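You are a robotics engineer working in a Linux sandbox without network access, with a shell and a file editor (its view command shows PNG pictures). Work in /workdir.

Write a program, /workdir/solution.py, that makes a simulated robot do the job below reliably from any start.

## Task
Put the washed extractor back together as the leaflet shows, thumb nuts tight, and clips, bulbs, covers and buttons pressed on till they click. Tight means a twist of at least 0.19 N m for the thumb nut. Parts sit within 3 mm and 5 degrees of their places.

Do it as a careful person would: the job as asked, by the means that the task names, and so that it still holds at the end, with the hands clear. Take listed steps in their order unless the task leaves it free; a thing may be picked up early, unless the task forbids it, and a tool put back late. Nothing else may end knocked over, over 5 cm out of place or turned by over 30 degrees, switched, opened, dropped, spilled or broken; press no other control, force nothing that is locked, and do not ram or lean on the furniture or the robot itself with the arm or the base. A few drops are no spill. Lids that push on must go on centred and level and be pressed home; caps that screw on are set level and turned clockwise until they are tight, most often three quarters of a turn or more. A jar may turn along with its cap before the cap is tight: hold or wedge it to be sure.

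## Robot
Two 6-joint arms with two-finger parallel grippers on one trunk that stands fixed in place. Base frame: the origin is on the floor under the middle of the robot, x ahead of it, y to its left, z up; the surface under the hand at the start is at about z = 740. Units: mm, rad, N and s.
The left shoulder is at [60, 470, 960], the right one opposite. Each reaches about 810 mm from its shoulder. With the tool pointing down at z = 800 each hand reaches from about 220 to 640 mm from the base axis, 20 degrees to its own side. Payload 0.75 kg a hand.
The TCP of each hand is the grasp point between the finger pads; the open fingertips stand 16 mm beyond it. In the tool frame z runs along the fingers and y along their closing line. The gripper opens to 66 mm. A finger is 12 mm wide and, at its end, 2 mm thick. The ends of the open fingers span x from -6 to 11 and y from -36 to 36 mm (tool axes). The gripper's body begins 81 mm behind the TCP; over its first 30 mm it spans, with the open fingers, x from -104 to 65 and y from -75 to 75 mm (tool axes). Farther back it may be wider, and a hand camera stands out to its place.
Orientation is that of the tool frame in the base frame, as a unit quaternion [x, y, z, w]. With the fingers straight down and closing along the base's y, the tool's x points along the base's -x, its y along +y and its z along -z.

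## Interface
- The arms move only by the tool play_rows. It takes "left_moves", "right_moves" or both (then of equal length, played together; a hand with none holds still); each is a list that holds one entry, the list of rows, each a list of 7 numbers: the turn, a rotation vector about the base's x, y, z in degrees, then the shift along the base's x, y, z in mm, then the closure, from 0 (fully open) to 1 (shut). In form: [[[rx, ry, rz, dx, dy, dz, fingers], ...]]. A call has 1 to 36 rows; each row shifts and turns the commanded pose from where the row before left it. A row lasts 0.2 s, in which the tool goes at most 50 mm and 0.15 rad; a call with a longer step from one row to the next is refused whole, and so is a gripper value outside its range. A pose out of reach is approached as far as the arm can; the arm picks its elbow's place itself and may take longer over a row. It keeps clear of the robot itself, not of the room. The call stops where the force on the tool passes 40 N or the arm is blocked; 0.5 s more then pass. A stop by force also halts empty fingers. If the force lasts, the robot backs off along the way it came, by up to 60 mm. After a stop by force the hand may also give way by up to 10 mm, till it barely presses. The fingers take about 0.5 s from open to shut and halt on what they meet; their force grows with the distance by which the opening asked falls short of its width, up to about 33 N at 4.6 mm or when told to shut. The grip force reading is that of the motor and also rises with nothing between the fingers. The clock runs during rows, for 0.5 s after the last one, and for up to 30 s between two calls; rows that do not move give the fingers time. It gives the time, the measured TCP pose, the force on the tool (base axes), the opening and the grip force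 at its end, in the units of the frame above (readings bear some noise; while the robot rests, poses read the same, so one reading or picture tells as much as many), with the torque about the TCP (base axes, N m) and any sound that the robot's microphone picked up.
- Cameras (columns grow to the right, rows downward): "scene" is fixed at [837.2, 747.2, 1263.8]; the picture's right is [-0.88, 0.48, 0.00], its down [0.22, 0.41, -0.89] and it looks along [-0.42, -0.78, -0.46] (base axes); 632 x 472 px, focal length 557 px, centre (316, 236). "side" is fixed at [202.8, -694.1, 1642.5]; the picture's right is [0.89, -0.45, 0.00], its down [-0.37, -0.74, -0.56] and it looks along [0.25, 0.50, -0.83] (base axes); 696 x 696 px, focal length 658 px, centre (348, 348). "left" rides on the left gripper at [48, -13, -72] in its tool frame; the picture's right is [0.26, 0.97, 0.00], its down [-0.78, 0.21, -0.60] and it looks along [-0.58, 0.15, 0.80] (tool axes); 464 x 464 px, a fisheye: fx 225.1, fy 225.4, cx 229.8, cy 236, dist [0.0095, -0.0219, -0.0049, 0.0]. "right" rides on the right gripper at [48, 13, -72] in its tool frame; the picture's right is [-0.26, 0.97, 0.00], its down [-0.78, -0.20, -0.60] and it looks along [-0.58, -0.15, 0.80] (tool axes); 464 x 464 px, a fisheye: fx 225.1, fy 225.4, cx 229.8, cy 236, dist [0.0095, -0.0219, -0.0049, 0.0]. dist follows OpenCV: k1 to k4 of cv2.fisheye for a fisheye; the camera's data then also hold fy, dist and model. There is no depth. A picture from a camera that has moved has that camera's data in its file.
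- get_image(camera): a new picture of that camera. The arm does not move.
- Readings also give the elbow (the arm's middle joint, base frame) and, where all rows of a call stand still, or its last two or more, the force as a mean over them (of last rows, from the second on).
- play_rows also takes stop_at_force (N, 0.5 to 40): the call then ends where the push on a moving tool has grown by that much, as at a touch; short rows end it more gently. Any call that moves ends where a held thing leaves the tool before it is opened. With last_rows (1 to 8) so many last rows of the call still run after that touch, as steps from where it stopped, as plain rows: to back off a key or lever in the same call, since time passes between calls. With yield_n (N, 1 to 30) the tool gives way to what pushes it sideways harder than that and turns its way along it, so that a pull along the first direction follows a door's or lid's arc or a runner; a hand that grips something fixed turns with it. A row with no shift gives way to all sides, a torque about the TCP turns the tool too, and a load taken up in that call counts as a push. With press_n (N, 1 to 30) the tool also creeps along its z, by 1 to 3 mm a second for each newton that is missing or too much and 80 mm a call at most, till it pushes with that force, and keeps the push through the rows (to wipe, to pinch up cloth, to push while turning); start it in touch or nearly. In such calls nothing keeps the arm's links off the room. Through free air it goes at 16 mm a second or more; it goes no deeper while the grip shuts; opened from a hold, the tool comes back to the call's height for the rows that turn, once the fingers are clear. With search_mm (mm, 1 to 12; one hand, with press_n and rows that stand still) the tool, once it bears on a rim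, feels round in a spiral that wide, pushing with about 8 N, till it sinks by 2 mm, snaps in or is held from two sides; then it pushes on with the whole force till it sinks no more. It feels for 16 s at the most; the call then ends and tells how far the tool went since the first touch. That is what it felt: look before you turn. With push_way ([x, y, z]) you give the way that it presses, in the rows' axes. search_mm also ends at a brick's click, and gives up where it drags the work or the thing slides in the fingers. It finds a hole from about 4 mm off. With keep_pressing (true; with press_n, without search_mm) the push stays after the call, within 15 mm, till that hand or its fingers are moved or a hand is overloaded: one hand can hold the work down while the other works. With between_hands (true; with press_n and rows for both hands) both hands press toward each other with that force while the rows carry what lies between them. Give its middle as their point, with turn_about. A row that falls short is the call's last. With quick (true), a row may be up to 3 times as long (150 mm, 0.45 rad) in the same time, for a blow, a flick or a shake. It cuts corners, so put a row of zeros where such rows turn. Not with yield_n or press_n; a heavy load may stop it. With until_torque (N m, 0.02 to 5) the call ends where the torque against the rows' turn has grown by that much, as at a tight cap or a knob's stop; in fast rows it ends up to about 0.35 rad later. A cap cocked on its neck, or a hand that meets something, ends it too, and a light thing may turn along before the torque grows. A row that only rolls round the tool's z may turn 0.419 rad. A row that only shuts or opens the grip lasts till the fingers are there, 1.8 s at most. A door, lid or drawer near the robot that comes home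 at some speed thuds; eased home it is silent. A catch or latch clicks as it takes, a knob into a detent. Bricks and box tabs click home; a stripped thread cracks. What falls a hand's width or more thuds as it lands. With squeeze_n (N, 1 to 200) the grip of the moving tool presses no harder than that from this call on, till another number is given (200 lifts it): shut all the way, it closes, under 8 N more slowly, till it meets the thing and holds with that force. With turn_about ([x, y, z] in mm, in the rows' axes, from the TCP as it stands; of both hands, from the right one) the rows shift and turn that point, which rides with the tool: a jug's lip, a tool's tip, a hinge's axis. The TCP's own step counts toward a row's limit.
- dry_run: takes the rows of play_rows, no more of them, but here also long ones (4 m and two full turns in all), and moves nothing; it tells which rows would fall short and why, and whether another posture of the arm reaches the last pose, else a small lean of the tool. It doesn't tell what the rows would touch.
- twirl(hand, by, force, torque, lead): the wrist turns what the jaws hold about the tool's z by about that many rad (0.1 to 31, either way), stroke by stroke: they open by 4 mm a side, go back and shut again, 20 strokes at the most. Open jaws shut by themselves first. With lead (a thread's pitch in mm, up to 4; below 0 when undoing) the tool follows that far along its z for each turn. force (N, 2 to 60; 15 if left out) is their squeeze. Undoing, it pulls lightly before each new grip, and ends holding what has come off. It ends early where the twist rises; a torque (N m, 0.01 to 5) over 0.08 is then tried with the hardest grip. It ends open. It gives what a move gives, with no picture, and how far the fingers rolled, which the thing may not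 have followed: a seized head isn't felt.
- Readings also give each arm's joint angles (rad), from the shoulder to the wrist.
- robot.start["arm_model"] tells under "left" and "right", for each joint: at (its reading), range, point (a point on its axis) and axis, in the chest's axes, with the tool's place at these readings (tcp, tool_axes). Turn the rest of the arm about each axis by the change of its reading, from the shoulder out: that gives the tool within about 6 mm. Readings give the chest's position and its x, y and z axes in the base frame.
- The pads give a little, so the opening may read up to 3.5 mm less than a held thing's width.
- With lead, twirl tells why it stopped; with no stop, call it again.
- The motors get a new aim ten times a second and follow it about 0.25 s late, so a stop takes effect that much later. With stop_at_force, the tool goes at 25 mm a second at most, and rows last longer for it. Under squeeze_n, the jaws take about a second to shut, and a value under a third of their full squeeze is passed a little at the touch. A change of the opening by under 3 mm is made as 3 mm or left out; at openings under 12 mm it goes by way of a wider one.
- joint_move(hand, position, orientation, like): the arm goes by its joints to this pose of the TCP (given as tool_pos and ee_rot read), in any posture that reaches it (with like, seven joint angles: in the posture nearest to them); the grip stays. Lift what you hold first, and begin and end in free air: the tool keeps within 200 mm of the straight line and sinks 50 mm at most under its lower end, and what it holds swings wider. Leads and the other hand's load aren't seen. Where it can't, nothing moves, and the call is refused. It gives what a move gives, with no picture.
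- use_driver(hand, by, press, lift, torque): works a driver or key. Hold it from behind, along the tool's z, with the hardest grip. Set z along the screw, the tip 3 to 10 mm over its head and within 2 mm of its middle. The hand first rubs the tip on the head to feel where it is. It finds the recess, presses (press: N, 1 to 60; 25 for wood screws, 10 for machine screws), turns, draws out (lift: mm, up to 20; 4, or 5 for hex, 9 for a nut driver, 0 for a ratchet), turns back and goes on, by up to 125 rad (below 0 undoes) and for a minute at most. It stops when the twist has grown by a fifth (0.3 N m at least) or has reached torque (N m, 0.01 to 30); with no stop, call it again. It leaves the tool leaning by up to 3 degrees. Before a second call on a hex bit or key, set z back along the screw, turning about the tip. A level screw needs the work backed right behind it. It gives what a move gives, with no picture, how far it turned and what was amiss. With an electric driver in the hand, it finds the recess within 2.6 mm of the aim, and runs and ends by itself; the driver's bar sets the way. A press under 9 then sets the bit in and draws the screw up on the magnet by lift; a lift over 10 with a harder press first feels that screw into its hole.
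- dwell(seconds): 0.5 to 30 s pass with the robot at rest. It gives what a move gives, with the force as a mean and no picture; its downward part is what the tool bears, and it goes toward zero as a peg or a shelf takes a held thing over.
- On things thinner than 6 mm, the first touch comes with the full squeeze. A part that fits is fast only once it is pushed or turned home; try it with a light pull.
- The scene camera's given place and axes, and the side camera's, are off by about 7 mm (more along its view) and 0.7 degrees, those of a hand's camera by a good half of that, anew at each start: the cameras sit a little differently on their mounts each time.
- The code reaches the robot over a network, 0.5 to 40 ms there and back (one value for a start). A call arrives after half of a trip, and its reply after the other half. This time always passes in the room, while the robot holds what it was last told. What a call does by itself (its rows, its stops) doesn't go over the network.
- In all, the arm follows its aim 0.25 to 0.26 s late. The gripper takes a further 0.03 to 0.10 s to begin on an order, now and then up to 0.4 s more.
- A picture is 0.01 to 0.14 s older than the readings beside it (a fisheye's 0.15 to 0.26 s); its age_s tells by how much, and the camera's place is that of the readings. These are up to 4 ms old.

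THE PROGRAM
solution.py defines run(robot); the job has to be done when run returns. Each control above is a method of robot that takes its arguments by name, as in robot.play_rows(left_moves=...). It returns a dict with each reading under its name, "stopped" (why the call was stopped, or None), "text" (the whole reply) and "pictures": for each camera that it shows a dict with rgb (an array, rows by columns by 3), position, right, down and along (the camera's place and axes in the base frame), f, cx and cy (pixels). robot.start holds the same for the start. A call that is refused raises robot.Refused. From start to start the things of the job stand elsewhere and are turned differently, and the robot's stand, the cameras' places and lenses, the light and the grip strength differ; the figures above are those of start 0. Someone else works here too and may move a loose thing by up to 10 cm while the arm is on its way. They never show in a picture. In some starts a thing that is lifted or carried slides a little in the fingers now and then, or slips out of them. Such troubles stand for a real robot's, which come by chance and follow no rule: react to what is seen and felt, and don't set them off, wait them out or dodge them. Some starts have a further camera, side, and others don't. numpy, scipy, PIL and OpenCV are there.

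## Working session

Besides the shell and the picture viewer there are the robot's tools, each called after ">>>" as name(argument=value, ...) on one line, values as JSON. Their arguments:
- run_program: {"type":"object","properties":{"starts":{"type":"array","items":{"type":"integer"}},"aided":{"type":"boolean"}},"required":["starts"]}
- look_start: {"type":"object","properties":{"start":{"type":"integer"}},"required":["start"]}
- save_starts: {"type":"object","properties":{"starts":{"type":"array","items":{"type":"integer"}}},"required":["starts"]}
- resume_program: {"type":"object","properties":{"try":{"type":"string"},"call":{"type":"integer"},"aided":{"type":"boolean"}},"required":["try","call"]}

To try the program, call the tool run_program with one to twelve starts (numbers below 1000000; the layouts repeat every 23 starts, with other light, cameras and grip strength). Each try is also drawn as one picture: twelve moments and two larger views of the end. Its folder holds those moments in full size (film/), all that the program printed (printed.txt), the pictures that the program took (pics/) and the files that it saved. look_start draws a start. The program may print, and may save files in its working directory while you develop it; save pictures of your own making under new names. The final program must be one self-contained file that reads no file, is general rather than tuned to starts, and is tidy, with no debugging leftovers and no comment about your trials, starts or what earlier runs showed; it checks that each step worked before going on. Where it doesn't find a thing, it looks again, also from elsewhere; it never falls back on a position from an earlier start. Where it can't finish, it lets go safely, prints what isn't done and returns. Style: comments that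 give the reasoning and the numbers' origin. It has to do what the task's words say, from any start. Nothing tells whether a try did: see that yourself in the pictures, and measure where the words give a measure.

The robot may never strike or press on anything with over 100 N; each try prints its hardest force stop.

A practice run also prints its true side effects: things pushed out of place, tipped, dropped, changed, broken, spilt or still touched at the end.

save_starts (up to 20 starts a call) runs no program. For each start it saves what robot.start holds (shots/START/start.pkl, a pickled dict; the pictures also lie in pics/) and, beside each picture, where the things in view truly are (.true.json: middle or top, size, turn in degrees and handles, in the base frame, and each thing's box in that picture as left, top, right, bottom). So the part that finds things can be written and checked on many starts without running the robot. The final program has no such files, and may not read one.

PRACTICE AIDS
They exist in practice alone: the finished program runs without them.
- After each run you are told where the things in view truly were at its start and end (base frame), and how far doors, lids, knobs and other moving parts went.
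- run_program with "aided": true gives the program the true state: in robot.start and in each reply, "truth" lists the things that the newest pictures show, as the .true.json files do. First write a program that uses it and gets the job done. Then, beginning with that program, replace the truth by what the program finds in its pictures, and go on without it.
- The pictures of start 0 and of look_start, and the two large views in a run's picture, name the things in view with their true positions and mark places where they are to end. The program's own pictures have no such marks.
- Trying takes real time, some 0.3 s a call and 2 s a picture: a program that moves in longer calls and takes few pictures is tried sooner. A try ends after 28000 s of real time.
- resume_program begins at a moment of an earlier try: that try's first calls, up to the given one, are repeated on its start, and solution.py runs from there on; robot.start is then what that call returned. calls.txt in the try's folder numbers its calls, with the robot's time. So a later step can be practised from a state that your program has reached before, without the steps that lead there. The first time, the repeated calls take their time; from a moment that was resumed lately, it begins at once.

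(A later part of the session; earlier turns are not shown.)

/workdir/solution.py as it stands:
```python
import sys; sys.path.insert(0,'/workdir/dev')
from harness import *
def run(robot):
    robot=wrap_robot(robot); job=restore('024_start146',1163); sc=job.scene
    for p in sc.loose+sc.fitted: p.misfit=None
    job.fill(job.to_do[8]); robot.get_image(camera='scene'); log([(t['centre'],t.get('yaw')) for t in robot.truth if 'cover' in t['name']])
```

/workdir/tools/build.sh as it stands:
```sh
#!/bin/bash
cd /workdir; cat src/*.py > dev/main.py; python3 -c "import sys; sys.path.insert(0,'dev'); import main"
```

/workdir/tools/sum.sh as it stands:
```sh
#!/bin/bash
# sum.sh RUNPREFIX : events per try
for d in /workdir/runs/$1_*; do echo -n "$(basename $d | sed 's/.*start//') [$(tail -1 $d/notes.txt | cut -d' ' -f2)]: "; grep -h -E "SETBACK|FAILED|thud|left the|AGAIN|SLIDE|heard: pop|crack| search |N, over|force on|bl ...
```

```bash
cd /workdir; grep -v "body  sup\| lower \|sight" runs/027_start146/notes.txt | cut -c1-200
```

```text
1163 t0 r MOVE lamp cover at=[322.7 -281.6 740.1] tilts=[-0.0 -0.1] cost=30.23 to=seat
1166 t1785 r find lamp cover merit=0.98 moved=[0.4 0.3 0.6 0.1 -0.2 -0.0]
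1169 t1787 r find lamp cover merit=0.87 moved=[-0.3 0.2 1.0 0.2 -0.2 -0.0]
1171 t1790 r grip  off=[0.0 -0.8 0.1 0.3 0.5 0.1] missed=0.72 width=41.80 want=43
1184 t1803 r offered  at=[-0.8 0.5 8.9] bias=[0.0 0.0 0.0]
1200 t1818 r offered  at=[-0.2 -0.9 8.9] bias=[0.0 0.0 0.0]
1204 t1838    > the right: [0.6, 0.4, -0.7]
1205 t1840 r searched  at=[1.4 -0.3 -2.2]
1206 t1843 r pressed  by=20 at=[1.5 -0.3 -2.2] F=[-2.3 0.6 22.8] w=41.80
1207 t1845 r pressed  by=27 at=[1.3 -0.4 -2.4] F=[0.3 2.2 27.8] w=41.80
1209 t1863    > the right: [0.4, 0.2, -0.2]
1211 t1868 r pressed  by=33 at=[1.6 -0.3 -3.6] F=[-4.0 2.3 29.7] w=41.80
1212 t1869 r relaxed  at=[1.6 -0.2 -3.7] F=[-3.2 2.2 1.5]
1216 t1872 r inspect lamp cover at=[1.4 -0.5 -2.4] want=1.00 sup=0.62 n=124 true=[284,-186,809] y-124 t0
1216 t1872 r AGAIN  tilt=-0.06
1219 t1874 r inspect lamp cover at=[1.1 0.4 -1.1] want=1.00 sup=0.61 n=151 true=[284,-186,809] y-124 t0
1225 t1881 r grip  off=[-0.6 0.1 -0.7 -0.4 0.3 0.3] missed=0.56 width=41.90 want=43
1226 t1884 r pressed  by=20 at=[1.0 0.2 0.4] F=[-0.1 0.0 26.0] w=41.80
1227 t1887 r pressed  by=27 at=[1.0 0.1 0.3] F=[-2.4 -3.6 30.7] w=41.80
1229 t1905    > the right: [0.5, -0.1, -0.2]
1231 t1909 r pressed  by=33 at=[0.8 -0.9 -2.4] F=[-2.3 -1.9 30.2] w=41.80
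1232 t1910 r relaxed  at=[1.7 -0.4 -2.4] F=[-1.1 2.9 5.2]
1236 t1913 r inspect lamp cover at=[1.1 0.2 -3.7] want=1.00 sup=0.72 n=122 true=[284,-186,809] y-122 t0
1236 t1913 r AGAIN  tilt=-0.06
1239 t1916 r inspect lamp cover at=[1.2 0.4 -0.7] want=1.00 sup=0.60 n=151 true=[284,-186,809] y-122 t0
1242 t1920 r grip  off=[0.3 -0.0 1.1 0.3 0.3 -0.0] missed=0.80 width=41.80 want=43
1252 t1929 r offered  at=[-0.5 0.2 9.1] bias=[0.0 0.0 0.0]
1256 t1949    > the right: [-1.7, -2.7, -3.7]
1257 t1951 r searched  at=[-0.6 -1.5 -0.5]
1260 t1955 r pressed  by=20 at=[-0.6 -1.7 0.1] F=[4.6 3.4 23.1] w=41.60
1261 t1958 r pressed  by=27 at=[-0.6 -1.8 -0.0] F=[4.9 4.3 27.6] w=41.60
1263 t1976    > the right: [0.1, 0.1, -0.3]
1265 t1980 r pressed  by=33 at=[-1.1 -2.3 -2.6] F=[2.5 2.9 30.3] w=41.40
1266 t1981 r relaxed  at=[-1.2 -2.3 -2.6] F=[3.5 3.4 -2.9]
1270 t1985 r inspect lamp cover at=[-0.1 0.4 -3.5] want=1.00 sup=0.72 n=122 true=[283,-186,809] y-121 t0
1270 t1985 r OUT  to=[510.0 -310.0 744.0] tilts=[-0.0 0.0]
1273 t1988 r inspect lamp cover at=[0.9 -0.5 -4.2] want=1.00 sup=0.65 n=122 true=[283,-186,809] y-121 t0
1277 t1993 r grip  off=[0.1 0.2 0.6 0.3 -0.0 -0.1] missed=0.53 width=41.60 want=43
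1284 t2002 r rest  off=[-0.2 -0.6 0.2 -0.3 -0.1 -0.0] lean=[-0.0 1.8 -0.0]
1286 t2005 - SETBACK  why=the lamp cover doesn't click in this seat
1286 t2005 r MOVE lamp cover at=[510.4 -310.4 744.0] tilts=[15.0 15.0] cost=66.85 to=seat
1289 t2008 r find lamp cover merit=0.90 moved=[-0.6 0.6 -1.6 -0.2 -0.2 -0.0]
1292 t2010 r find lamp cover merit=0.73 moved=[1.0 0.0 -0.6 -0.1 -0.3 0.0]
1294 t2013 r grip  off=[1.0 0.1 0.1 -0.1 0.2 0.3] missed=0.89 width=41.60 want=43
1305 t2025 r offered  at=[-0.1 -0.4 10.2] bias=[0.0 0.0 0.0]
1309 t2045    > the right: [-2.2, -1.1, -1.0]
1310 t2047 r searched  at=[-0.9 -1.4 0.9]
1311 t2049    > heard: snap
1311 t2049 r pressed  by=20 at=[0.0 -1.2 -0.4] F=[-4.7 -4.5 26.3] w=41.40
1312 t2050 r relaxed  at=[-0.2 -1.3 -0.2] F=[2.4 1.7 4.3]
1316 t2054 r inspect lamp cover at=[0.0 0.2 -1.3] want=1.00 sup=0.65 n=151 true=[577,-145,810] y-105 t0
1316 t2054 l MOVE lamp cover at=[426.5 114.1 739.7] tilts=[-34.8 -35.1] cost=150.24 to=seat
1320 t2065 l find lamp cover merit=1.00 moved=[0.9 -1.1 -0.3 -0.0 0.0 0.0]
1323 t2067 l find lamp cover merit=1.00 moved=[-0.4 0.2 -0.2 -0.0 0.1 0.0]
1326 t2071 l grip  off=[0.6 -0.6 -0.6 -0.2 0.2 -0.1] missed=1.12 width=41.80 want=43
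1338 t2085 l offered  at=[-0.1 -0.6 9.7] bias=[0.0 0.0 0.0]
1342 t2106    > the left: [0.4, 1.7, -0.9]
1343 t2107 l searched  at=[-0.8 -0.7 -0.7]
1344 t2110    > heard: snap
1344 t2110 l pressed  by=20 at=[-0.6 -1.5 -2.1] F=[-12.7 8.2 29.9] w=41.80
1345 t2111 l relaxed  at=[-0.9 -1.2 -2.2] F=[-3.7 -13.5 6.0]
1349 t2115 l inspect lamp cover at=[-0.3 -0.5 -1.9] want=1.00 sup=0.90 n=120 true=[284,-185,810] y-33 t0
1350 t2115 [([284.0, -185.0, 810.0], -33.0), ([577.0, -145.0, 810.0], -105.0)]
```

```bash
cd /workdir && bash tools/build.sh && cp dev/solution_full.py solution.py && rm -rf src_bak_028 && cp -r src src_bak_028 && cat solution.py
```

```text
import sys; sys.path.insert(0,'/workdir/dev')
from harness import *
def run(robot): full(robot)
```

>>> run_program(starts=[164,165,166,167,168,169,172,174,175,176,179,182], aided=true)

```text
start 164: the program ran to its end; ended at 1996 s after 1329 calls; force stops 0; side effects: none; picture: runs/028_start164/film.png
truly, at the start (base frame, mm): countertop extractor middle [465.0, -78.0, 773.0], turned -90.0 degrees; fan impeller middle [352.0, 300.0, 758.0], turned -90.0 degrees; fan guard middle [387.0, -456.0, 754.0], turned -90.0 degrees; charcoal filter middle [570.0, 300.0, 755.0], turned -90.0 degrees; grease filter middle [570.0, 185.0, 755.0], turned -90.0 degrees; charcoal filter middle [570.0, -343.0, 755.0], turned -90.0 degrees; grease filter middle [570.0, -458.0, 755.0], turned -90.0 degrees; grease cup middle [462.0, 310.0, 760.0], turned -90.0 degrees; thumb nut middle [470.0, 210.0, 751.0], turned -90.0 degrees; thumb nut middle [470.0, -369.0, 751.0], turned -90.0 degrees; thumb nut middle [314.0, -375.0, 751.0], turned -90.0 degrees; filter clip middle [470.0, 152.0, 753.0],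 turned -90.0 degrees; plug-in bulb middle [679.0, 367.0, 748.0], turned 22.0 degrees; lamp cover middle [473.0, 404.0, 757.0], turned 99.0 degrees; filter clip middle [294.0, -182.0, 749.0], turned 146.0 degrees; plug-in bulb middle [263.0, -395.0, 748.0], turned 96.0 degrees
truly, at the end (base frame, mm): countertop extractor middle [463.0, -83.0, 773.0], turned -90.0 degrees; fan impeller middle [496.0, -83.0, 770.0], turned -130.0 degrees; fan guard middle [496.0, -82.0, 802.0], turned -90.0 degrees; charcoal filter middle [496.0, 39.0, 771.0], turned -90.0 degrees; grease filter middle [495.0, 38.0, 796.0], turned -90.0 degrees; charcoal filter middle [497.0, -204.0, 771.0], turned -90.0 degrees; grease filter middle [494.0, -202.0, 796.0], turned -90.0 degrees; grease cup middle [381.0, -146.0, 790.0], turned 90.0 degrees; thumb nut middle [560.0, -82.0, 803.0], turned -174.0 degrees; thumb nut middle [495.0, -82.0, 781.0], turned -82.0 degrees; thumb nut middle [430.0, -83.0, 803.0], turned -130.0 degrees; filter clip middle [430.0, 37.0, 802.0], turned -105.0 degrees; plug-in bulb middle [380.0, 65.0, 807.0], turned -41.0 degrees; lamp cover middle [380.0, 65.0, 810.0], turned 70.0 degrees; filter clip middle [431.0, -203.0, 802.0], turned 132.0 degrees; plug-in bulb middle [381.0, -231.0, 807.0], turned -4.0 degrees
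END []

start 165: the program ran to its end; ended at 2438 s after 1739 calls; force stops 0; side effects: none; picture: runs/028_start165/film.png
truly, at the start (base frame, mm): countertop extractor middle [462.0, 10.0, 773.0], turned -90.0 degrees; fan impeller middle [352.0, 400.0, 758.0], turned -90.0 degrees; fan guard middle [380.0, -366.0, 754.0], turned -92.0 degrees; charcoal filter middle [557.0, 382.0, 755.0], turned 92.0 degrees; grease filter middle [570.0, 285.0, 755.0], turned -90.0 degrees; charcoal filter middle [567.0, -260.0, 755.0], turned -92.0 degrees; grease filter middle [563.0, -375.0, 755.0], turned -92.0 degrees; grease cup middle [704.0, 429.0, 756.0], turned 22.0 degrees; thumb nut middle [469.0, 340.0, 751.0], turned 159.0 degrees; thumb nut middle [466.0, -282.0, 751.0], turned -92.0 degrees; thumb nut middle [269.0, -152.0, 747.0], turned -17.0 degrees; filter clip middle [470.0, 252.0, 753.0], turned -90.0 degrees; plug-in bulb middle [296.0, -29.0, 748.0], turned -160.0 degrees; lamp cover middle [337.0, 252.0, 761.0], turned -90.0 degrees; filter clip middle [294.0, -85.0, 749.0], turned -91.0 degrees; plug-in bulb middle [610.0, 36.0, 748.0], turned 161.0 degrees
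truly, at the end (base frame, mm): countertop extractor middle [457.0, 12.0, 773.0], turned -86.0 degrees; fan impeller middle [489.0, 15.0, 770.0], turned 170.0 degrees; fan guard middle [489.0, 15.0, 802.0], turned 95.0 degrees; charcoal filter middle [478.0, 133.0, 771.0], turned 94.0 degrees; grease filter middle [478.0, 133.0, 796.0], turned -86.0 degrees; charcoal filter middle [496.0, -104.0, 771.0], turned -86.0 degrees; grease filter middle [496.0, -104.0, 796.0], turned -86.0 degrees; grease cup middle [377.0, -54.0, 790.0], turned -86.0 degrees; thumb nut middle [489.0, 15.0, 781.0], turned 153.0 degrees; thumb nut middle [424.0, 10.0, 803.0], turned -100.0 degrees; thumb nut middle [554.0, 19.0, 803.0], turned 4.0 degrees; filter clip middle [415.0, 129.0, 802.0], turned -101.0 degrees; plug-in bulb middle [385.0, -142.0, 807.0], turned 104.0 degrees; lamp cover middle [363.0, 153.0, 810.0], turned -70.0 degrees; filter clip middle [433.0, -110.0, 802.0], turned -101.0 degrees; plug-in bulb middle [363.0, 153.0, 807.0], turned -42.0 degrees
END []

start 166: the program ran to its end; ended at 2333 s after 1521 calls; force stops 1, the hardest at 48 N; side effects: none; picture: runs/028_start166/film.png
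truly, at the start (base frame, mm): countertop extractor middle [462.0, -90.0, 773.0], turned -90.0 degrees; fan impeller middle [360.0, 294.0, 758.0], turned -91.0 degrees; fan guard middle [432.0, -505.0, 754.0], turned -97.0 degrees; charcoal filter middle [578.0, 290.0, 755.0], turned -91.0 degrees; grease filter middle [575.0, 175.0, 755.0], turned -91.0 degrees; charcoal filter middle [597.0, -401.0, 755.0], turned -110.0 degrees; grease filter middle [613.0, -530.0, 755.0], turned -97.0 degrees; grease cup middle [382.0, 421.0, 756.0], turned 174.0 degrees; thumb nut middle [476.0, 202.0, 751.0], turned -91.0 degrees; thumb nut middle [498.0, -425.0, 751.0], turned -28.0 degrees; thumb nut middle [393.0, -390.0, 751.0], turned -170.0 degrees; filter clip middle [302.0, -19.0, 749.0], turned 92.0 degrees; plug-in bulb middle [303.0, -85.0, 748.0], turned 60.0 degrees; lamp cover middle [458.0, 137.0, 761.0], turned -152.0 degrees; filter clip middle [636.0, -178.0, 749.0], turned -89.0 degrees; plug-in bulb middle [309.0, -191.0, 748.0], turned 15.0 degrees
truly, at the end (base frame, mm): countertop extractor middle [464.0, -91.0, 773.0], turned -90.0 degrees; fan impeller middle [496.0, -92.0, 770.0], turned -136.0 degrees; fan guard middle [496.0, -92.0, 802.0], turned -90.0 degrees; charcoal filter middle [498.0, 29.0, 771.0], turned -90.0 degrees; grease filter middle [498.0, 27.0, 796.0], turned -90.0 degrees; grease filter middle [495.0, -211.0, 796.0], turned -90.0 degrees; grease cup middle [382.0, -154.0, 790.0], turned 90.0 degrees; thumb nut middle [561.0, -92.0, 803.0], turned 154.0 degrees; thumb nut middle [496.0, -91.0, 781.0], turned -7.0 degrees; thumb nut middle [431.0, -91.0, 803.0], turned 147.0 degrees; filter clip middle [431.0, -211.0,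 802.0], turned 47.0 degrees; plug-in bulb middle [382.0, 57.0, 807.0], turned -12.0 degrees; lamp cover middle [382.0, 57.0, 810.0], turned -137.0 degrees; filter clip middle [432.0, 29.0, 802.0], turned -51.0 degrees; plug-in bulb middle [381.0, -239.0, 807.0], turned 65.0 degrees; lamp cover middle [381.0, -239.0, 810.0], turned 173.0 degrees
END []

start 167: the program ran to its end; ended at 2106 s after 1502 calls; force stops 0; side effects: none; picture: runs/028_start167/film.png
truly, at the start (base frame, mm): countertop extractor middle [462.0, 10.0, 773.0], turned -90.0 degrees; fan impeller middle [352.0, 400.0, 758.0], turned -90.0 degrees; fan guard middle [413.0, -397.0, 754.0], turned -93.0 degrees; charcoal filter middle [570.0, 400.0, 755.0], turned -90.0 degrees; grease filter middle [570.0, 285.0, 755.0], turned -90.0 degrees; charcoal filter middle [601.0, -294.0, 755.0], turned -93.0 degrees; grease filter middle [595.0, -409.0, 755.0], turned -93.0 degrees; grease cup middle [539.0, 550.0, 756.0], turned 84.0 degrees; thumb nut middle [467.0, 372.0, 751.0], turned 132.0 degrees; thumb nut middle [500.0, -314.0, 751.0], turned -93.0 degrees; thumb nut middle [297.0, -109.0, 747.0], turned 60.0 degrees; filter clip middle [417.0, 504.0, 749.0], turned -21.0 degrees; plug-in bulb middle [757.0, 367.0, 748.0], turned -56.0 degrees; lamp cover middle [444.0, 432.0, 761.0], turned 78.0 degrees; filter clip middle [278.0, -387.0, 749.0], turned 78.0 degrees; plug-in bulb middle [618.0, -75.0, 748.0], turned -48.0 degrees
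truly, at the end (base frame, mm): countertop extractor middle [457.0, 7.0, 773.0], turned -92.0 degrees; fan impeller middle [490.0, 6.0, 770.0], turned 166.0 degrees; fan guard middle [491.0, 5.0, 802.0], turned 88.0 degrees; charcoal filter middle [492.0, 127.0, 771.0], turned -92.0 degrees; grease filter middle [492.0, 124.0, 796.0], turned -92.0 degrees; charcoal filter middle [484.0, -113.0, 771.0], turned -92.0 degrees; grease filter middle [484.0, -113.0, 796.0], turned -92.0 degrees; grease cup middle [370.0, -50.0, 790.0], turned -92.0 degrees; thumb nut middle [554.0, 3.0, 803.0], turned 133.0 degrees; thumb nut middle [425.0, 8.0, 803.0], turned -92.0 degrees; thumb nut middle [489.0, 6.0, 781.0], turned 33.0 degrees; filter clip middle [429.0, 128.0, 802.0], turned -68.0 degrees; plug-in bulb middle [380.0, 158.0, 807.0], turned 10.0 degrees; lamp cover middle [380.0, 158.0, 810.0], turned 107.0 degrees; filter clip middle [420.0, -112.0, 802.0], turned 107.0 degrees; plug-in bulb middle [369.0, -138.0, 807.0], turned -3.0 degrees
END []

start 168: the program ran to its end; ended at 2219 s after 1508 calls; force stops 1, the hardest at 40 N; side effects: none; picture: runs/028_start168/film.png
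truly, at the start (base frame, mm): countertop extractor middle [505.0, -196.0, 773.0], turned -90.0 degrees; fan impeller middle [352.0, 200.0, 758.0], turned -90.0 degrees; fan guard middle [371.0, -557.0, 754.0], turned -2.0 degrees; charcoal filter middle [570.0, 200.0, 755.0], turned -90.0 degrees; grease filter middle [570.0, 85.0, 755.0], turned -90.0 degrees; charcoal filter middle [570.0, -460.0, 755.0], turned -90.0 degrees; grease filter middle [570.0, -575.0, 755.0], turned -90.0 degrees; grease cup middle [523.0, 323.0, 756.0], turned 35.0 degrees; thumb nut middle [462.0, 137.0, 751.0], turned 105.0 degrees; thumb nut middle [470.0, -485.0, 751.0], turned -90.0 degrees; thumb nut middle [322.0, -430.0, 751.0], turned -80.0 degrees; filter clip middle [309.0, -81.0, 749.0], turned -163.0 degrees; plug-in bulb middle [724.0, 275.0, 748.0], turned -10.0 degrees; lamp cover middle [378.0, 53.0, 761.0], turned 155.0 degrees; filter clip middle [295.0, -250.0, 749.0], turned -1.0 degrees; plug-in bulb middle [564.0, -673.0, 748.0], turned 88.0 degrees
truly, at the end (base frame, mm): countertop extractor middle [501.0, -200.0, 773.0], turned -92.0 degrees; fan impeller middle [533.0, -202.0, 770.0], turned -137.0 degrees; fan guard middle [533.0, -202.0, 802.0], turned 88.0 degrees; charcoal filter middle [531.0, -320.0, 771.0], turned -92.0 degrees; grease filter middle [531.0, -320.0, 796.0], turned 88.0 degrees; charcoal filter middle [538.0, -82.0, 771.0], turned -92.0 degrees; grease filter middle [537.0, -82.0, 796.0], turned -92.0 degrees; grease cup middle [416.0, -261.0, 790.0], turned -92.0 degrees; thumb nut middle [598.0, -203.0, 803.0], turned 3.0 degrees; thumb nut middle [533.0, -201.0, 781.0], turned -86.0 degrees; thumb nut middle [468.0, -199.0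, 803.0], turned -153.0 degrees; filter clip middle [464.0, -319.0, 802.0], turned 176.0 degrees; plug-in bulb middle [423.0, -50.0, 808.0], turned 166.0 degrees; lamp cover middle [423.0, -50.0, 810.0], turned 90.0 degrees; filter clip middle [472.0, -79.0, 802.0], turned -3.0 degrees; plug-in bulb middle [413.0, -345.0, 807.0], turned 0.0 degrees
END []

start 169: the program ran to its end; ended at 2900 s after 1871 calls; force stops 1, the hardest at 40 N; side effects: none; picture: runs/028_start169/film.png
truly, at the start (base frame, mm): countertop extractor middle [455.0, -64.0, 773.0], turned 6.0 degrees; fan impeller middle [440.0, 350.0, 758.0], turned -14.0 degrees; fan guard middle [387.0, -422.0, 754.0], turned -90.0 degrees; charcoal filter middle [570.0, 350.0, 755.0], turned -90.0 degrees; grease filter middle [570.0, 235.0, 755.0], turned -90.0 degrees; charcoal filter middle [570.0, -310.0, 755.0], turned -90.0 degrees; grease filter middle [570.0, -425.0, 755.0], turned -90.0 degrees; grease cup middle [519.0, 465.0, 756.0], turned -159.0 degrees; thumb nut middle [480.0, 232.0, 751.0], turned -16.0 degrees; thumb nut middle [470.0, -335.0, 751.0], turned -90.0 degrees; thumb nut middle [314.0, -340.0, 751.0], turned -90.0 degrees; filter clip middle [344.0, 123.0, 749.0], turned -162.0 degrees; plug-in bulb middle [307.0, 471.0, 748.0], turned -142.0 degrees; lamp cover middle [424.0, 114.0, 757.0], turned -79.0 degrees; filter clip middle [580.0, -530.0, 749.0], turned -73.0 degrees; plug-in bulb middle [262.0, -244.0, 748.0], turned 89.0 degrees
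truly, at the end (base frame, mm): countertop extractor middle [446.0, -67.0, 773.0], turned 5.0 degrees; fan impeller middle [443.0, -35.0, 770.0], turned 4.0 degrees; fan guard middle [443.0, -34.0, 802.0], turned 5.0 degrees; charcoal filter middle [323.0, -47.0, 771.0], turned -174.0 degrees; grease filter middle [324.0, -47.0, 796.0], turned -175.0 degrees; charcoal filter middle [563.0, -24.0, 771.0], turned 5.0 degrees; grease filter middle [616.0, -526.0, 764.0], turned -175.0 degrees; grease cup middle [513.0, -143.0, 790.0], turned -175.0 degrees; thumb nut middle [437.0, 30.0, 803.0], turned -65.0 degrees; thumb nut middle [443.0, -35.0, 781.0], turned -78.0 degrees; thumb nut middle [449.0, -99.0, 803.0], turned -23.0 degrees; filter clip middle [568.0, -88.0, 802.0], turned 174.0 degrees; plug-in bulb middle [601.0, -135.0, 808.0], turned -73.0 degrees; lamp cover middle [306.0, -163.0, 810.0], turned -24.0 degrees; filter clip middle [580.0, -530.0, 749.0], turned -73.0 degrees; plug-in bulb middle [306.0, -163.0, 807.0], turned 83.0 degrees
END ['no clip is in sight and in reach']

start 172: the program ran to its end; ended at 2182 s after 1512 calls; force stops 0; side effects: none; picture: runs/028_start172/film.png
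truly, at the start (base frame, mm): countertop extractor middle [472.0, 65.0, 773.0], turned -87.0 degrees; fan impeller middle [364.0, 447.0, 758.0], turned 101.0 degrees; fan guard middle [402.0, -327.0, 754.0], turned -89.0 degrees; charcoal filter middle [570.0, 450.0, 755.0], turned -90.0 degrees; grease filter middle [570.0, 335.0, 755.0], turned -90.0 degrees; charcoal filter middle [583.0, -212.0, 755.0], turned -89.0 degrees; grease filter middle [585.0, -327.0, 755.0], turned -89.0 degrees; grease cup middle [478.0, 603.0, 756.0], turned 57.0 degrees; thumb nut middle [470.0, 360.0, 751.0], turned -90.0 degrees; thumb nut middle [458.0, -228.0, 751.0], turned -99.0 degrees; thumb nut middle [267.0, -207.0, 747.0], turned -61.0 degrees; filter clip middle [304.0, 221.0, 749.0], turned -166.0 degrees; plug-in bulb middle [490.0, 455.0, 752.0], turned 137.0 degrees; lamp cover middle [320.0, 345.0, 761.0], turned 27.0 degrees; filter clip middle [305.0, -56.0, 749.0], turned -58.0 degrees; plug-in bulb middle [298.0, 113.0, 748.0], turned 112.0 degrees
truly, at the end (base frame, mm): countertop extractor middle [473.0, 67.0, 773.0], turned -87.0 degrees; fan impeller middle [505.0, 69.0, 770.0], turned 121.0 degrees; fan guard middle [506.0, 69.0, 802.0], turned -87.0 degrees; charcoal filter middle [501.0, 190.0, 771.0], turned -87.0 degrees; grease filter middle [500.0, 189.0, 796.0], turned -87.0 degrees; charcoal filter middle [512.0, -51.0, 771.0], turned -87.0 degrees; grease filter middle [512.0, -51.0, 796.0], turned -87.0 degrees; grease cup middle [394.0, 2.0, 790.0], turned -87.0 degrees; thumb nut middle [505.0, 68.0, 781.0], turned -142.0 degrees; thumb nut middle [570.0, 71.0, 803.0], turned -47.0 degrees; thumb nut middle [440.0, 65.0, 803.0],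 turned -10.0 degrees; filter clip middle [435.0, 185.0, 802.0], turned -178.0 degrees; plug-in bulb middle [384.0, 211.0, 807.0], turned -75.0 degrees; lamp cover middle [384.0, 211.0, 810.0], turned 14.0 degrees; filter clip middle [446.0, -54.0, 802.0], turned -70.0 degrees; plug-in bulb middle [397.0, -85.0, 807.0], turned 15.0 degrees
END []

start 174: the program ran to its end; ended at 2409 s after 1732 calls; force stops 0; side effects: none; picture: runs/028_start174/film.png
truly, at the start (base frame, mm): countertop extractor middle [512.0, 60.0, 773.0], turned -90.0 degrees; fan impeller middle [402.0, 450.0, 758.0], turned -90.0 degrees; fan guard middle [437.0, -322.0, 754.0], turned -90.0 degrees; charcoal filter middle [620.0, 450.0, 755.0], turned -90.0 degrees; grease filter middle [620.0, 335.0, 755.0], turned -90.0 degrees; charcoal filter middle [620.0, -210.0, 755.0], turned -90.0 degrees; grease filter middle [620.0, -325.0, 755.0], turned -90.0 degrees; grease cup middle [624.0, 568.0, 756.0], turned -38.0 degrees; thumb nut middle [520.0, 360.0, 751.0], turned -90.0 degrees; thumb nut middle [499.0, -231.0, 751.0], turned 14.0 degrees; thumb nut middle [352.0, -58.0, 747.0], turned -8.0 degrees; filter clip middle [419.0, 336.0, 753.0], turned 155.0 degrees; plug-in bulb middle [659.0, 175.0, 748.0], turned 153.0 degrees; lamp cover middle [505.0, 575.0, 757.0], turned -93.0 degrees; filter clip middle [520.0, -182.0, 753.0], turned -90.0 degrees; plug-in bulb middle [335.0, -118.0, 748.0], turned 53.0 degrees
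truly, at the end (base frame, mm): countertop extractor middle [507.0, 61.0, 773.0], turned -88.0 degrees; fan impeller middle [539.0, 62.0, 770.0], turned 168.0 degrees; fan guard middle [538.0, 62.0, 802.0], turned -88.0 degrees; charcoal filter middle [534.0, 182.0, 771.0], turned -88.0 degrees; grease filter middle [534.0, 180.0, 796.0], turned -88.0 degrees; charcoal filter middle [541.0, -59.0, 771.0], turned -88.0 degrees; grease filter middle [541.0, -57.0, 796.0], turned 92.0 degrees; grease cup middle [424.0, -1.0, 790.0], turned -88.0 degrees; thumb nut middle [474.0, 60.0, 803.0], turned -146.0 degrees; thumb nut middle [604.0, 64.0, 803.0], turned 32.0 degrees; thumb nut middle [539.0, 62.0, 781.0], turned -14.0 degrees; filter clip middle [471.0, 180.0, 802.0], turned 126.0 degrees; plug-in bulb middle [420.0, 207.0, 807.0], turned 15.0 degrees; lamp cover middle [420.0, 207.0, 810.0], turned -151.0 degrees; filter clip middle [477.0, -60.0, 802.0], turned -75.0 degrees; plug-in bulb middle [428.0, -89.0, 807.0], turned 78.0 degrees
END []

start 175: the program ran to its end; ended at 2324 s after 1572 calls; force stops 1, the hardest at 40 N; side effects: none; picture: runs/028_start175/film.png
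truly, at the start (base frame, mm): countertop extractor middle [470.0, -97.0, 773.0], turned -89.0 degrees; fan impeller middle [342.0, 276.0, 758.0], turned -78.0 degrees; fan guard middle [396.0, -490.0, 754.0], turned -89.0 degrees; charcoal filter middle [555.0, 321.0, 755.0], turned -78.0 degrees; grease filter middle [579.0, 209.0, 755.0], turned -78.0 degrees; charcoal filter middle [576.0, -374.0, 755.0], turned -89.0 degrees; grease filter middle [579.0, -489.0, 755.0], turned -89.0 degrees; grease cup middle [418.0, 446.0, 756.0], turned 106.0 degrees; thumb nut middle [482.0, 251.0, 751.0], turned -177.0 degrees; thumb nut middle [423.0, -390.0, 751.0], turned -119.0 degrees; thumb nut middle [314.0, -244.0, 747.0], turned -14.0 degrees; filter clip middle [301.0, -164.0, 749.0], turned -18.0 degrees; plug-in bulb middle [367.0, 379.0, 748.0], turned -11.0 degrees; lamp cover middle [358.0, 128.0, 761.0], turned -78.0 degrees; filter clip middle [476.0, -348.0, 753.0], turned -89.0 degrees; plug-in bulb middle [642.0, -165.0, 748.0], turned -176.0 degrees
truly, at the end (base frame, mm): countertop extractor middle [462.0, -99.0, 773.0], turned -89.0 degrees; fan impeller middle [494.0, -99.0, 770.0], turned -121.0 degrees; fan guard middle [493.0, -99.0, 802.0], turned -89.0 degrees; charcoal filter middle [491.0, 22.0, 771.0], turned -89.0 degrees; grease filter middle [491.0, 21.0, 796.0], turned -89.0 degrees; charcoal filter middle [494.0, -218.0, 771.0], turned -89.0 degrees; grease filter middle [494.0, -218.0, 796.0], turned -89.0 degrees; grease cup middle [378.0, -160.0, 790.0], turned 91.0 degrees; thumb nut middle [559.0, -98.0, 803.0], turned 80.0 degrees; thumb nut middle [494.0, -99.0, 781.0], turned -161.0 degrees; thumb nut middle [429.0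, -100.0, 803.0], turned -53.0 degrees; filter clip middle [431.0, -220.0, 802.0], turned -32.0 degrees; plug-in bulb middle [377.0, 48.0, 807.0], turned -21.0 degrees; lamp cover middle [377.0, 48.0, 810.0], turned -62.0 degrees; filter clip middle [427.0, 20.0, 802.0], turned -42.0 degrees; plug-in bulb middle [381.0, -248.0, 807.0], turned 39.0 degrees
END []

start 176: the program ran to its end; ended at 2344 s after 1676 calls; force stops 2, the hardest at 52 N; side effects: none; picture: runs/028_start176/film.png
truly, at the start (base frame, mm): countertop extractor middle [462.0, -40.0, 773.0], turned -90.0 degrees; fan impeller middle [375.0, 352.0, 758.0], turned 57.0 degrees; fan guard middle [375.0, -424.0, 754.0], turned -92.0 degrees; charcoal filter middle [570.0, 350.0, 755.0], turned -90.0 degrees; grease filter middle [570.0, 235.0, 755.0], turned -90.0 degrees; charcoal filter middle [562.0, -318.0, 755.0], turned -92.0 degrees; grease filter middle [558.0, -433.0, 755.0], turned -92.0 degrees; grease cup middle [428.0, 480.0, 756.0], turned -173.0 degrees; thumb nut middle [470.0, 260.0, 751.0], turned -90.0 degrees; thumb nut middle [461.0, -339.0, 751.0], turned -92.0 degrees; thumb nut middle [310.0, -186.0, 747.0], turned 99.0 degrees; filter clip middle [299.0, -67.0, 749.0], turned 35.0 degrees; plug-in bulb middle [298.0, 121.0, 748.0], turned -136.0 degrees; lamp cover middle [278.0, 59.0, 757.0], turned -99.0 degrees; filter clip middle [441.0, -272.0, 753.0], turned -130.0 degrees; plug-in bulb middle [612.0, -103.0, 748.0], turned -109.0 degrees
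truly, at the end (base frame, mm): countertop extractor middle [454.0, -49.0, 773.0], turned -93.0 degrees; fan impeller middle [486.0, -50.0, 770.0], turned -95.0 degrees; fan guard middle [487.0, -50.0, 802.0], turned 87.0 degrees; charcoal filter middle [490.0, 68.0, 771.0], turned -93.0 degrees; grease filter middle [490.0, 68.0, 796.0], turned -93.0 degrees; charcoal filter middle [479.0, -169.0, 771.0], turned -93.0 degrees; grease filter middle [479.0, -169.0, 796.0], turned -93.0 degrees; grease cup middle [366.0, -105.0, 790.0], turned -93.0 degrees; thumb nut middle [421.0, -47.0, 803.0], turned 163.0 degrees; thumb nut middle [486.0, -51.0, 781.0], turned -90.0 degrees; thumb nut middle [551.0, -54.0, 803.0], turned 146.0 degrees; filter clip middle [427.0, 72.0, 802.0], turned -177.0 degrees; plug-in bulb middle [378.0, 103.0, 807.0], turned -62.0 degrees; lamp cover middle [378.0, 103.0, 810.0], turned -90.0 degrees; filter clip middle [415.0, -167.0, 802.0], turned -174.0 degrees; plug-in bulb middle [364.0, -193.0, 807.0], turned 54.0 degrees
END []

start 179: the program ran to its end; ended at 2104 s after 1442 calls; force stops 1, the hardest at 40 N; side effects: none; picture: runs/028_start179/film.png
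truly, at the start (base frame, mm): countertop extractor middle [471.0, -96.0, 773.0], turned -93.0 degrees; fan impeller middle [352.0, 300.0, 758.0], turned -90.0 degrees; fan guard middle [398.0, -500.0, 754.0], turned -90.0 degrees; charcoal filter middle [570.0, 300.0, 755.0], turned -90.0 degrees; grease filter middle [570.0, 185.0, 755.0], turned -90.0 degrees; charcoal filter middle [581.0, -387.0, 755.0], turned -90.0 degrees; grease filter middle [582.0, -502.0, 755.0], turned -90.0 degrees; grease cup middle [494.0, 414.0, 756.0], turned -39.0 degrees; thumb nut middle [487.0, 236.0, 751.0], turned -99.0 degrees; thumb nut middle [481.0, -413.0, 751.0], turned -90.0 degrees; thumb nut middle [379.0, -374.0, 751.0], turned -52.0 degrees; filter clip middle [444.0, 157.0, 753.0], turned -105.0 degrees; plug-in bulb middle [308.0, 12.0, 748.0], turned -81.0 degrees; lamp cover middle [327.0, 188.0, 761.0], turned -65.0 degrees; filter clip middle [289.0, -274.0, 749.0], turned 118.0 degrees; plug-in bulb middle [303.0, -177.0, 748.0], turned 113.0 degrees
truly, at the end (base frame, mm): countertop extractor middle [466.0, -104.0, 773.0], turned -94.0 degrees; fan impeller middle [498.0, -106.0, 770.0], turned -128.0 degrees; fan guard middle [497.0, -107.0, 802.0], turned -94.0 degrees; charcoal filter middle [506.0, 15.0, 771.0], turned 86.0 degrees; grease filter middle [506.0, 13.0, 796.0], turned -94.0 degrees; charcoal filter middle [490.0, -227.0, 771.0], turned -94.0 degrees; grease filter middle [490.0, -225.0, 796.0], turned -94.0 degrees; grease cup middle [379.0, -160.0, 790.0], turned -93.0 degrees; thumb nut middle [563.0, -111.0, 803.0], turned 169.0 degrees; thumb nut middle [498.0, -107.0, 781.0], turned -86.0 degrees; thumb nut middle [433.0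, -102.0, 803.0], turned -99.0 degrees; filter clip middle [441.0, 18.0, 802.0], turned -138.0 degrees; plug-in bulb middle [394.0, 49.0, 807.0], turned 53.0 degrees; lamp cover middle [394.0, 49.0, 810.0], turned -67.0 degrees; filter clip middle [424.0, -222.0, 802.0], turned 113.0 degrees; plug-in bulb middle [372.0, -246.0, 807.0], turned 74.0 degrees
END []

start 182: the program ran to its end; ended at 2122 s after 1470 calls; force stops 0; side effects: none; picture: runs/028_start182/film.png
truly, at the start (base frame, mm): countertop extractor middle [476.0, -101.0, 773.0], turned -92.0 degrees; fan impeller middle [342.0, 298.0, 758.0], turned -90.0 degrees; fan guard middle [390.0, -514.0, 754.0], turned -89.0 degrees; charcoal filter middle [560.0, 296.0, 755.0], turned -90.0 degrees; grease filter middle [559.0, 181.0, 755.0], turned -90.0 degrees; charcoal filter middle [572.0, -400.0, 755.0], turned -89.0 degrees; grease filter middle [550.0, -513.0, 755.0], turned -81.0 degrees; grease cup middle [507.0, 428.0, 756.0], turned -2.0 degrees; thumb nut middle [425.0, 211.0, 751.0], turned 124.0 degrees; thumb nut middle [455.0, -420.0, 751.0], turned 66.0 degrees; thumb nut middle [301.0, -278.0, 747.0], turned 69.0 degrees; filter clip middle [425.0, 152.0, 753.0], turned 95.0 degrees; plug-in bulb middle [473.0, 336.0, 752.0], turned 73.0 degrees; lamp cover middle [351.0, 198.0, 761.0], turned 175.0 degrees; filter clip middle [629.0, -215.0, 749.0], turned 69.0 degrees; plug-in bulb middle [316.0, -172.0, 748.0], turned -61.0 degrees
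truly, at the end (base frame, mm): countertop extractor middle [474.0, -106.0, 773.0], turned -92.0 degrees; fan impeller middle [506.0, -107.0, 770.0], turned -6.0 degrees; fan guard middle [506.0, -106.0, 802.0], turned -92.0 degrees; charcoal filter middle [512.0, 12.0, 771.0], turned -92.0 degrees; grease filter middle [512.0, 12.0, 796.0], turned -92.0 degrees; charcoal filter middle [503.0, -228.0, 771.0], turned -92.0 degrees; grease filter middle [503.0, -227.0, 796.0], turned -92.0 degrees; grease cup middle [389.0, -165.0, 790.0], turned -91.0 degrees; thumb nut middle [571.0, -109.0, 803.0], turned 18.0 degrees; thumb nut middle [506.0, -107.0, 781.0], turned 68.0 degrees; thumb nut middle [441.0, -105.0, 803.0], turned -6.0 degrees; filter clip middle [445.0, 15.0, 802.0], turned 49.0 degrees; plug-in bulb middle [396.0, 45.0, 807.0], turned -19.0 degrees; lamp cover middle [396.0, 45.0, 810.0], turned 175.0 degrees; filter clip middle [437.0, -224.0, 802.0], turned -82.0 degrees; plug-in bulb middle [386.0, -251.0, 807.0], turned 31.0 degrees
END []
```

```bash
cd /workdir; bash tools/sum.sh 028 260
```

```text
164 [t1996]: 
165 [t2438]: ; 1342 - SLIDE [-85 0 0]; 1360 > arm was blockedx41; 1708 - SLIDE [63 -12 -0]
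166 [t2333]: ; 1177 NG bulb; 1193 > force on tool passed its limit at 48 N (readings are from after stop); 1245 r AGAIN tilt=00
167 [t2106]: ; 1127 - SLIDE [-67 -18 0]; 1255 bulb has moved; 1469 - SLIDE [63 8 -0]
168 [t2219]: ; 580 r AGAIN tilt=150; 590 > force on tool passed its limit at 40 N (readings are from after stop); 1311 > popx2; 1314 r AGAIN tilt=00
169 [t2900]: ; 733 - SLIDE [-50 -21 0]; 904 grease doesn't go in; 955 clip isn't where it was; 958 - searchx56; 1318 FAILED no clip is in sight and in reach; 1450 r AGAIN tilt=-06x2; 1519 lamp cover doesn't click in this seat; 1543 > pop, pop; 1545 r AGAIN tilt=144; 1561 > force on tool passed its limit at 40 N (readings are from after stop); 1565 r AGAIN tilt=144; 1627 > pop; 1629 r AGAIN tilt=-05; 1843 - SLIDE [36 22 -0]
172 [t2182]: ; 697 thumb nut has moved
174 [t2409]: ; 434 guard isn't where it was; 438 - search; 790 - SLIDE [-70 0 0]; 1311 grease has moved; 1697 - SLIDE [67 -4 0]
175 [t2324]: ; 227 > force on tool passed its limit at 40 N (readings are from after stop); 664 - SLIDE [-54 -7 0]; 1544 - SLIDE [39 1 -0]
176 [t2344]: ; 450 guard has moved; 1303 > force on tool passed its limit at 52 N (readings are from after stop); 1304 > force on tool passed its limit at 51 N (readings are from after stop); 1306 NG bulb; 1324 - SLIDE [-54 -7 0]; 1646 - SLIDE [48 11 -0]
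179 [t2104]: ; 125 > held thing left tool; 125 impeller slipped out; 128 - search; 265 > force on tool passed its limit at 40 N (readings are from after stop); 985 charcoal has moved
182 [t2122]: ; 1010 charcoal doesn't go in
```

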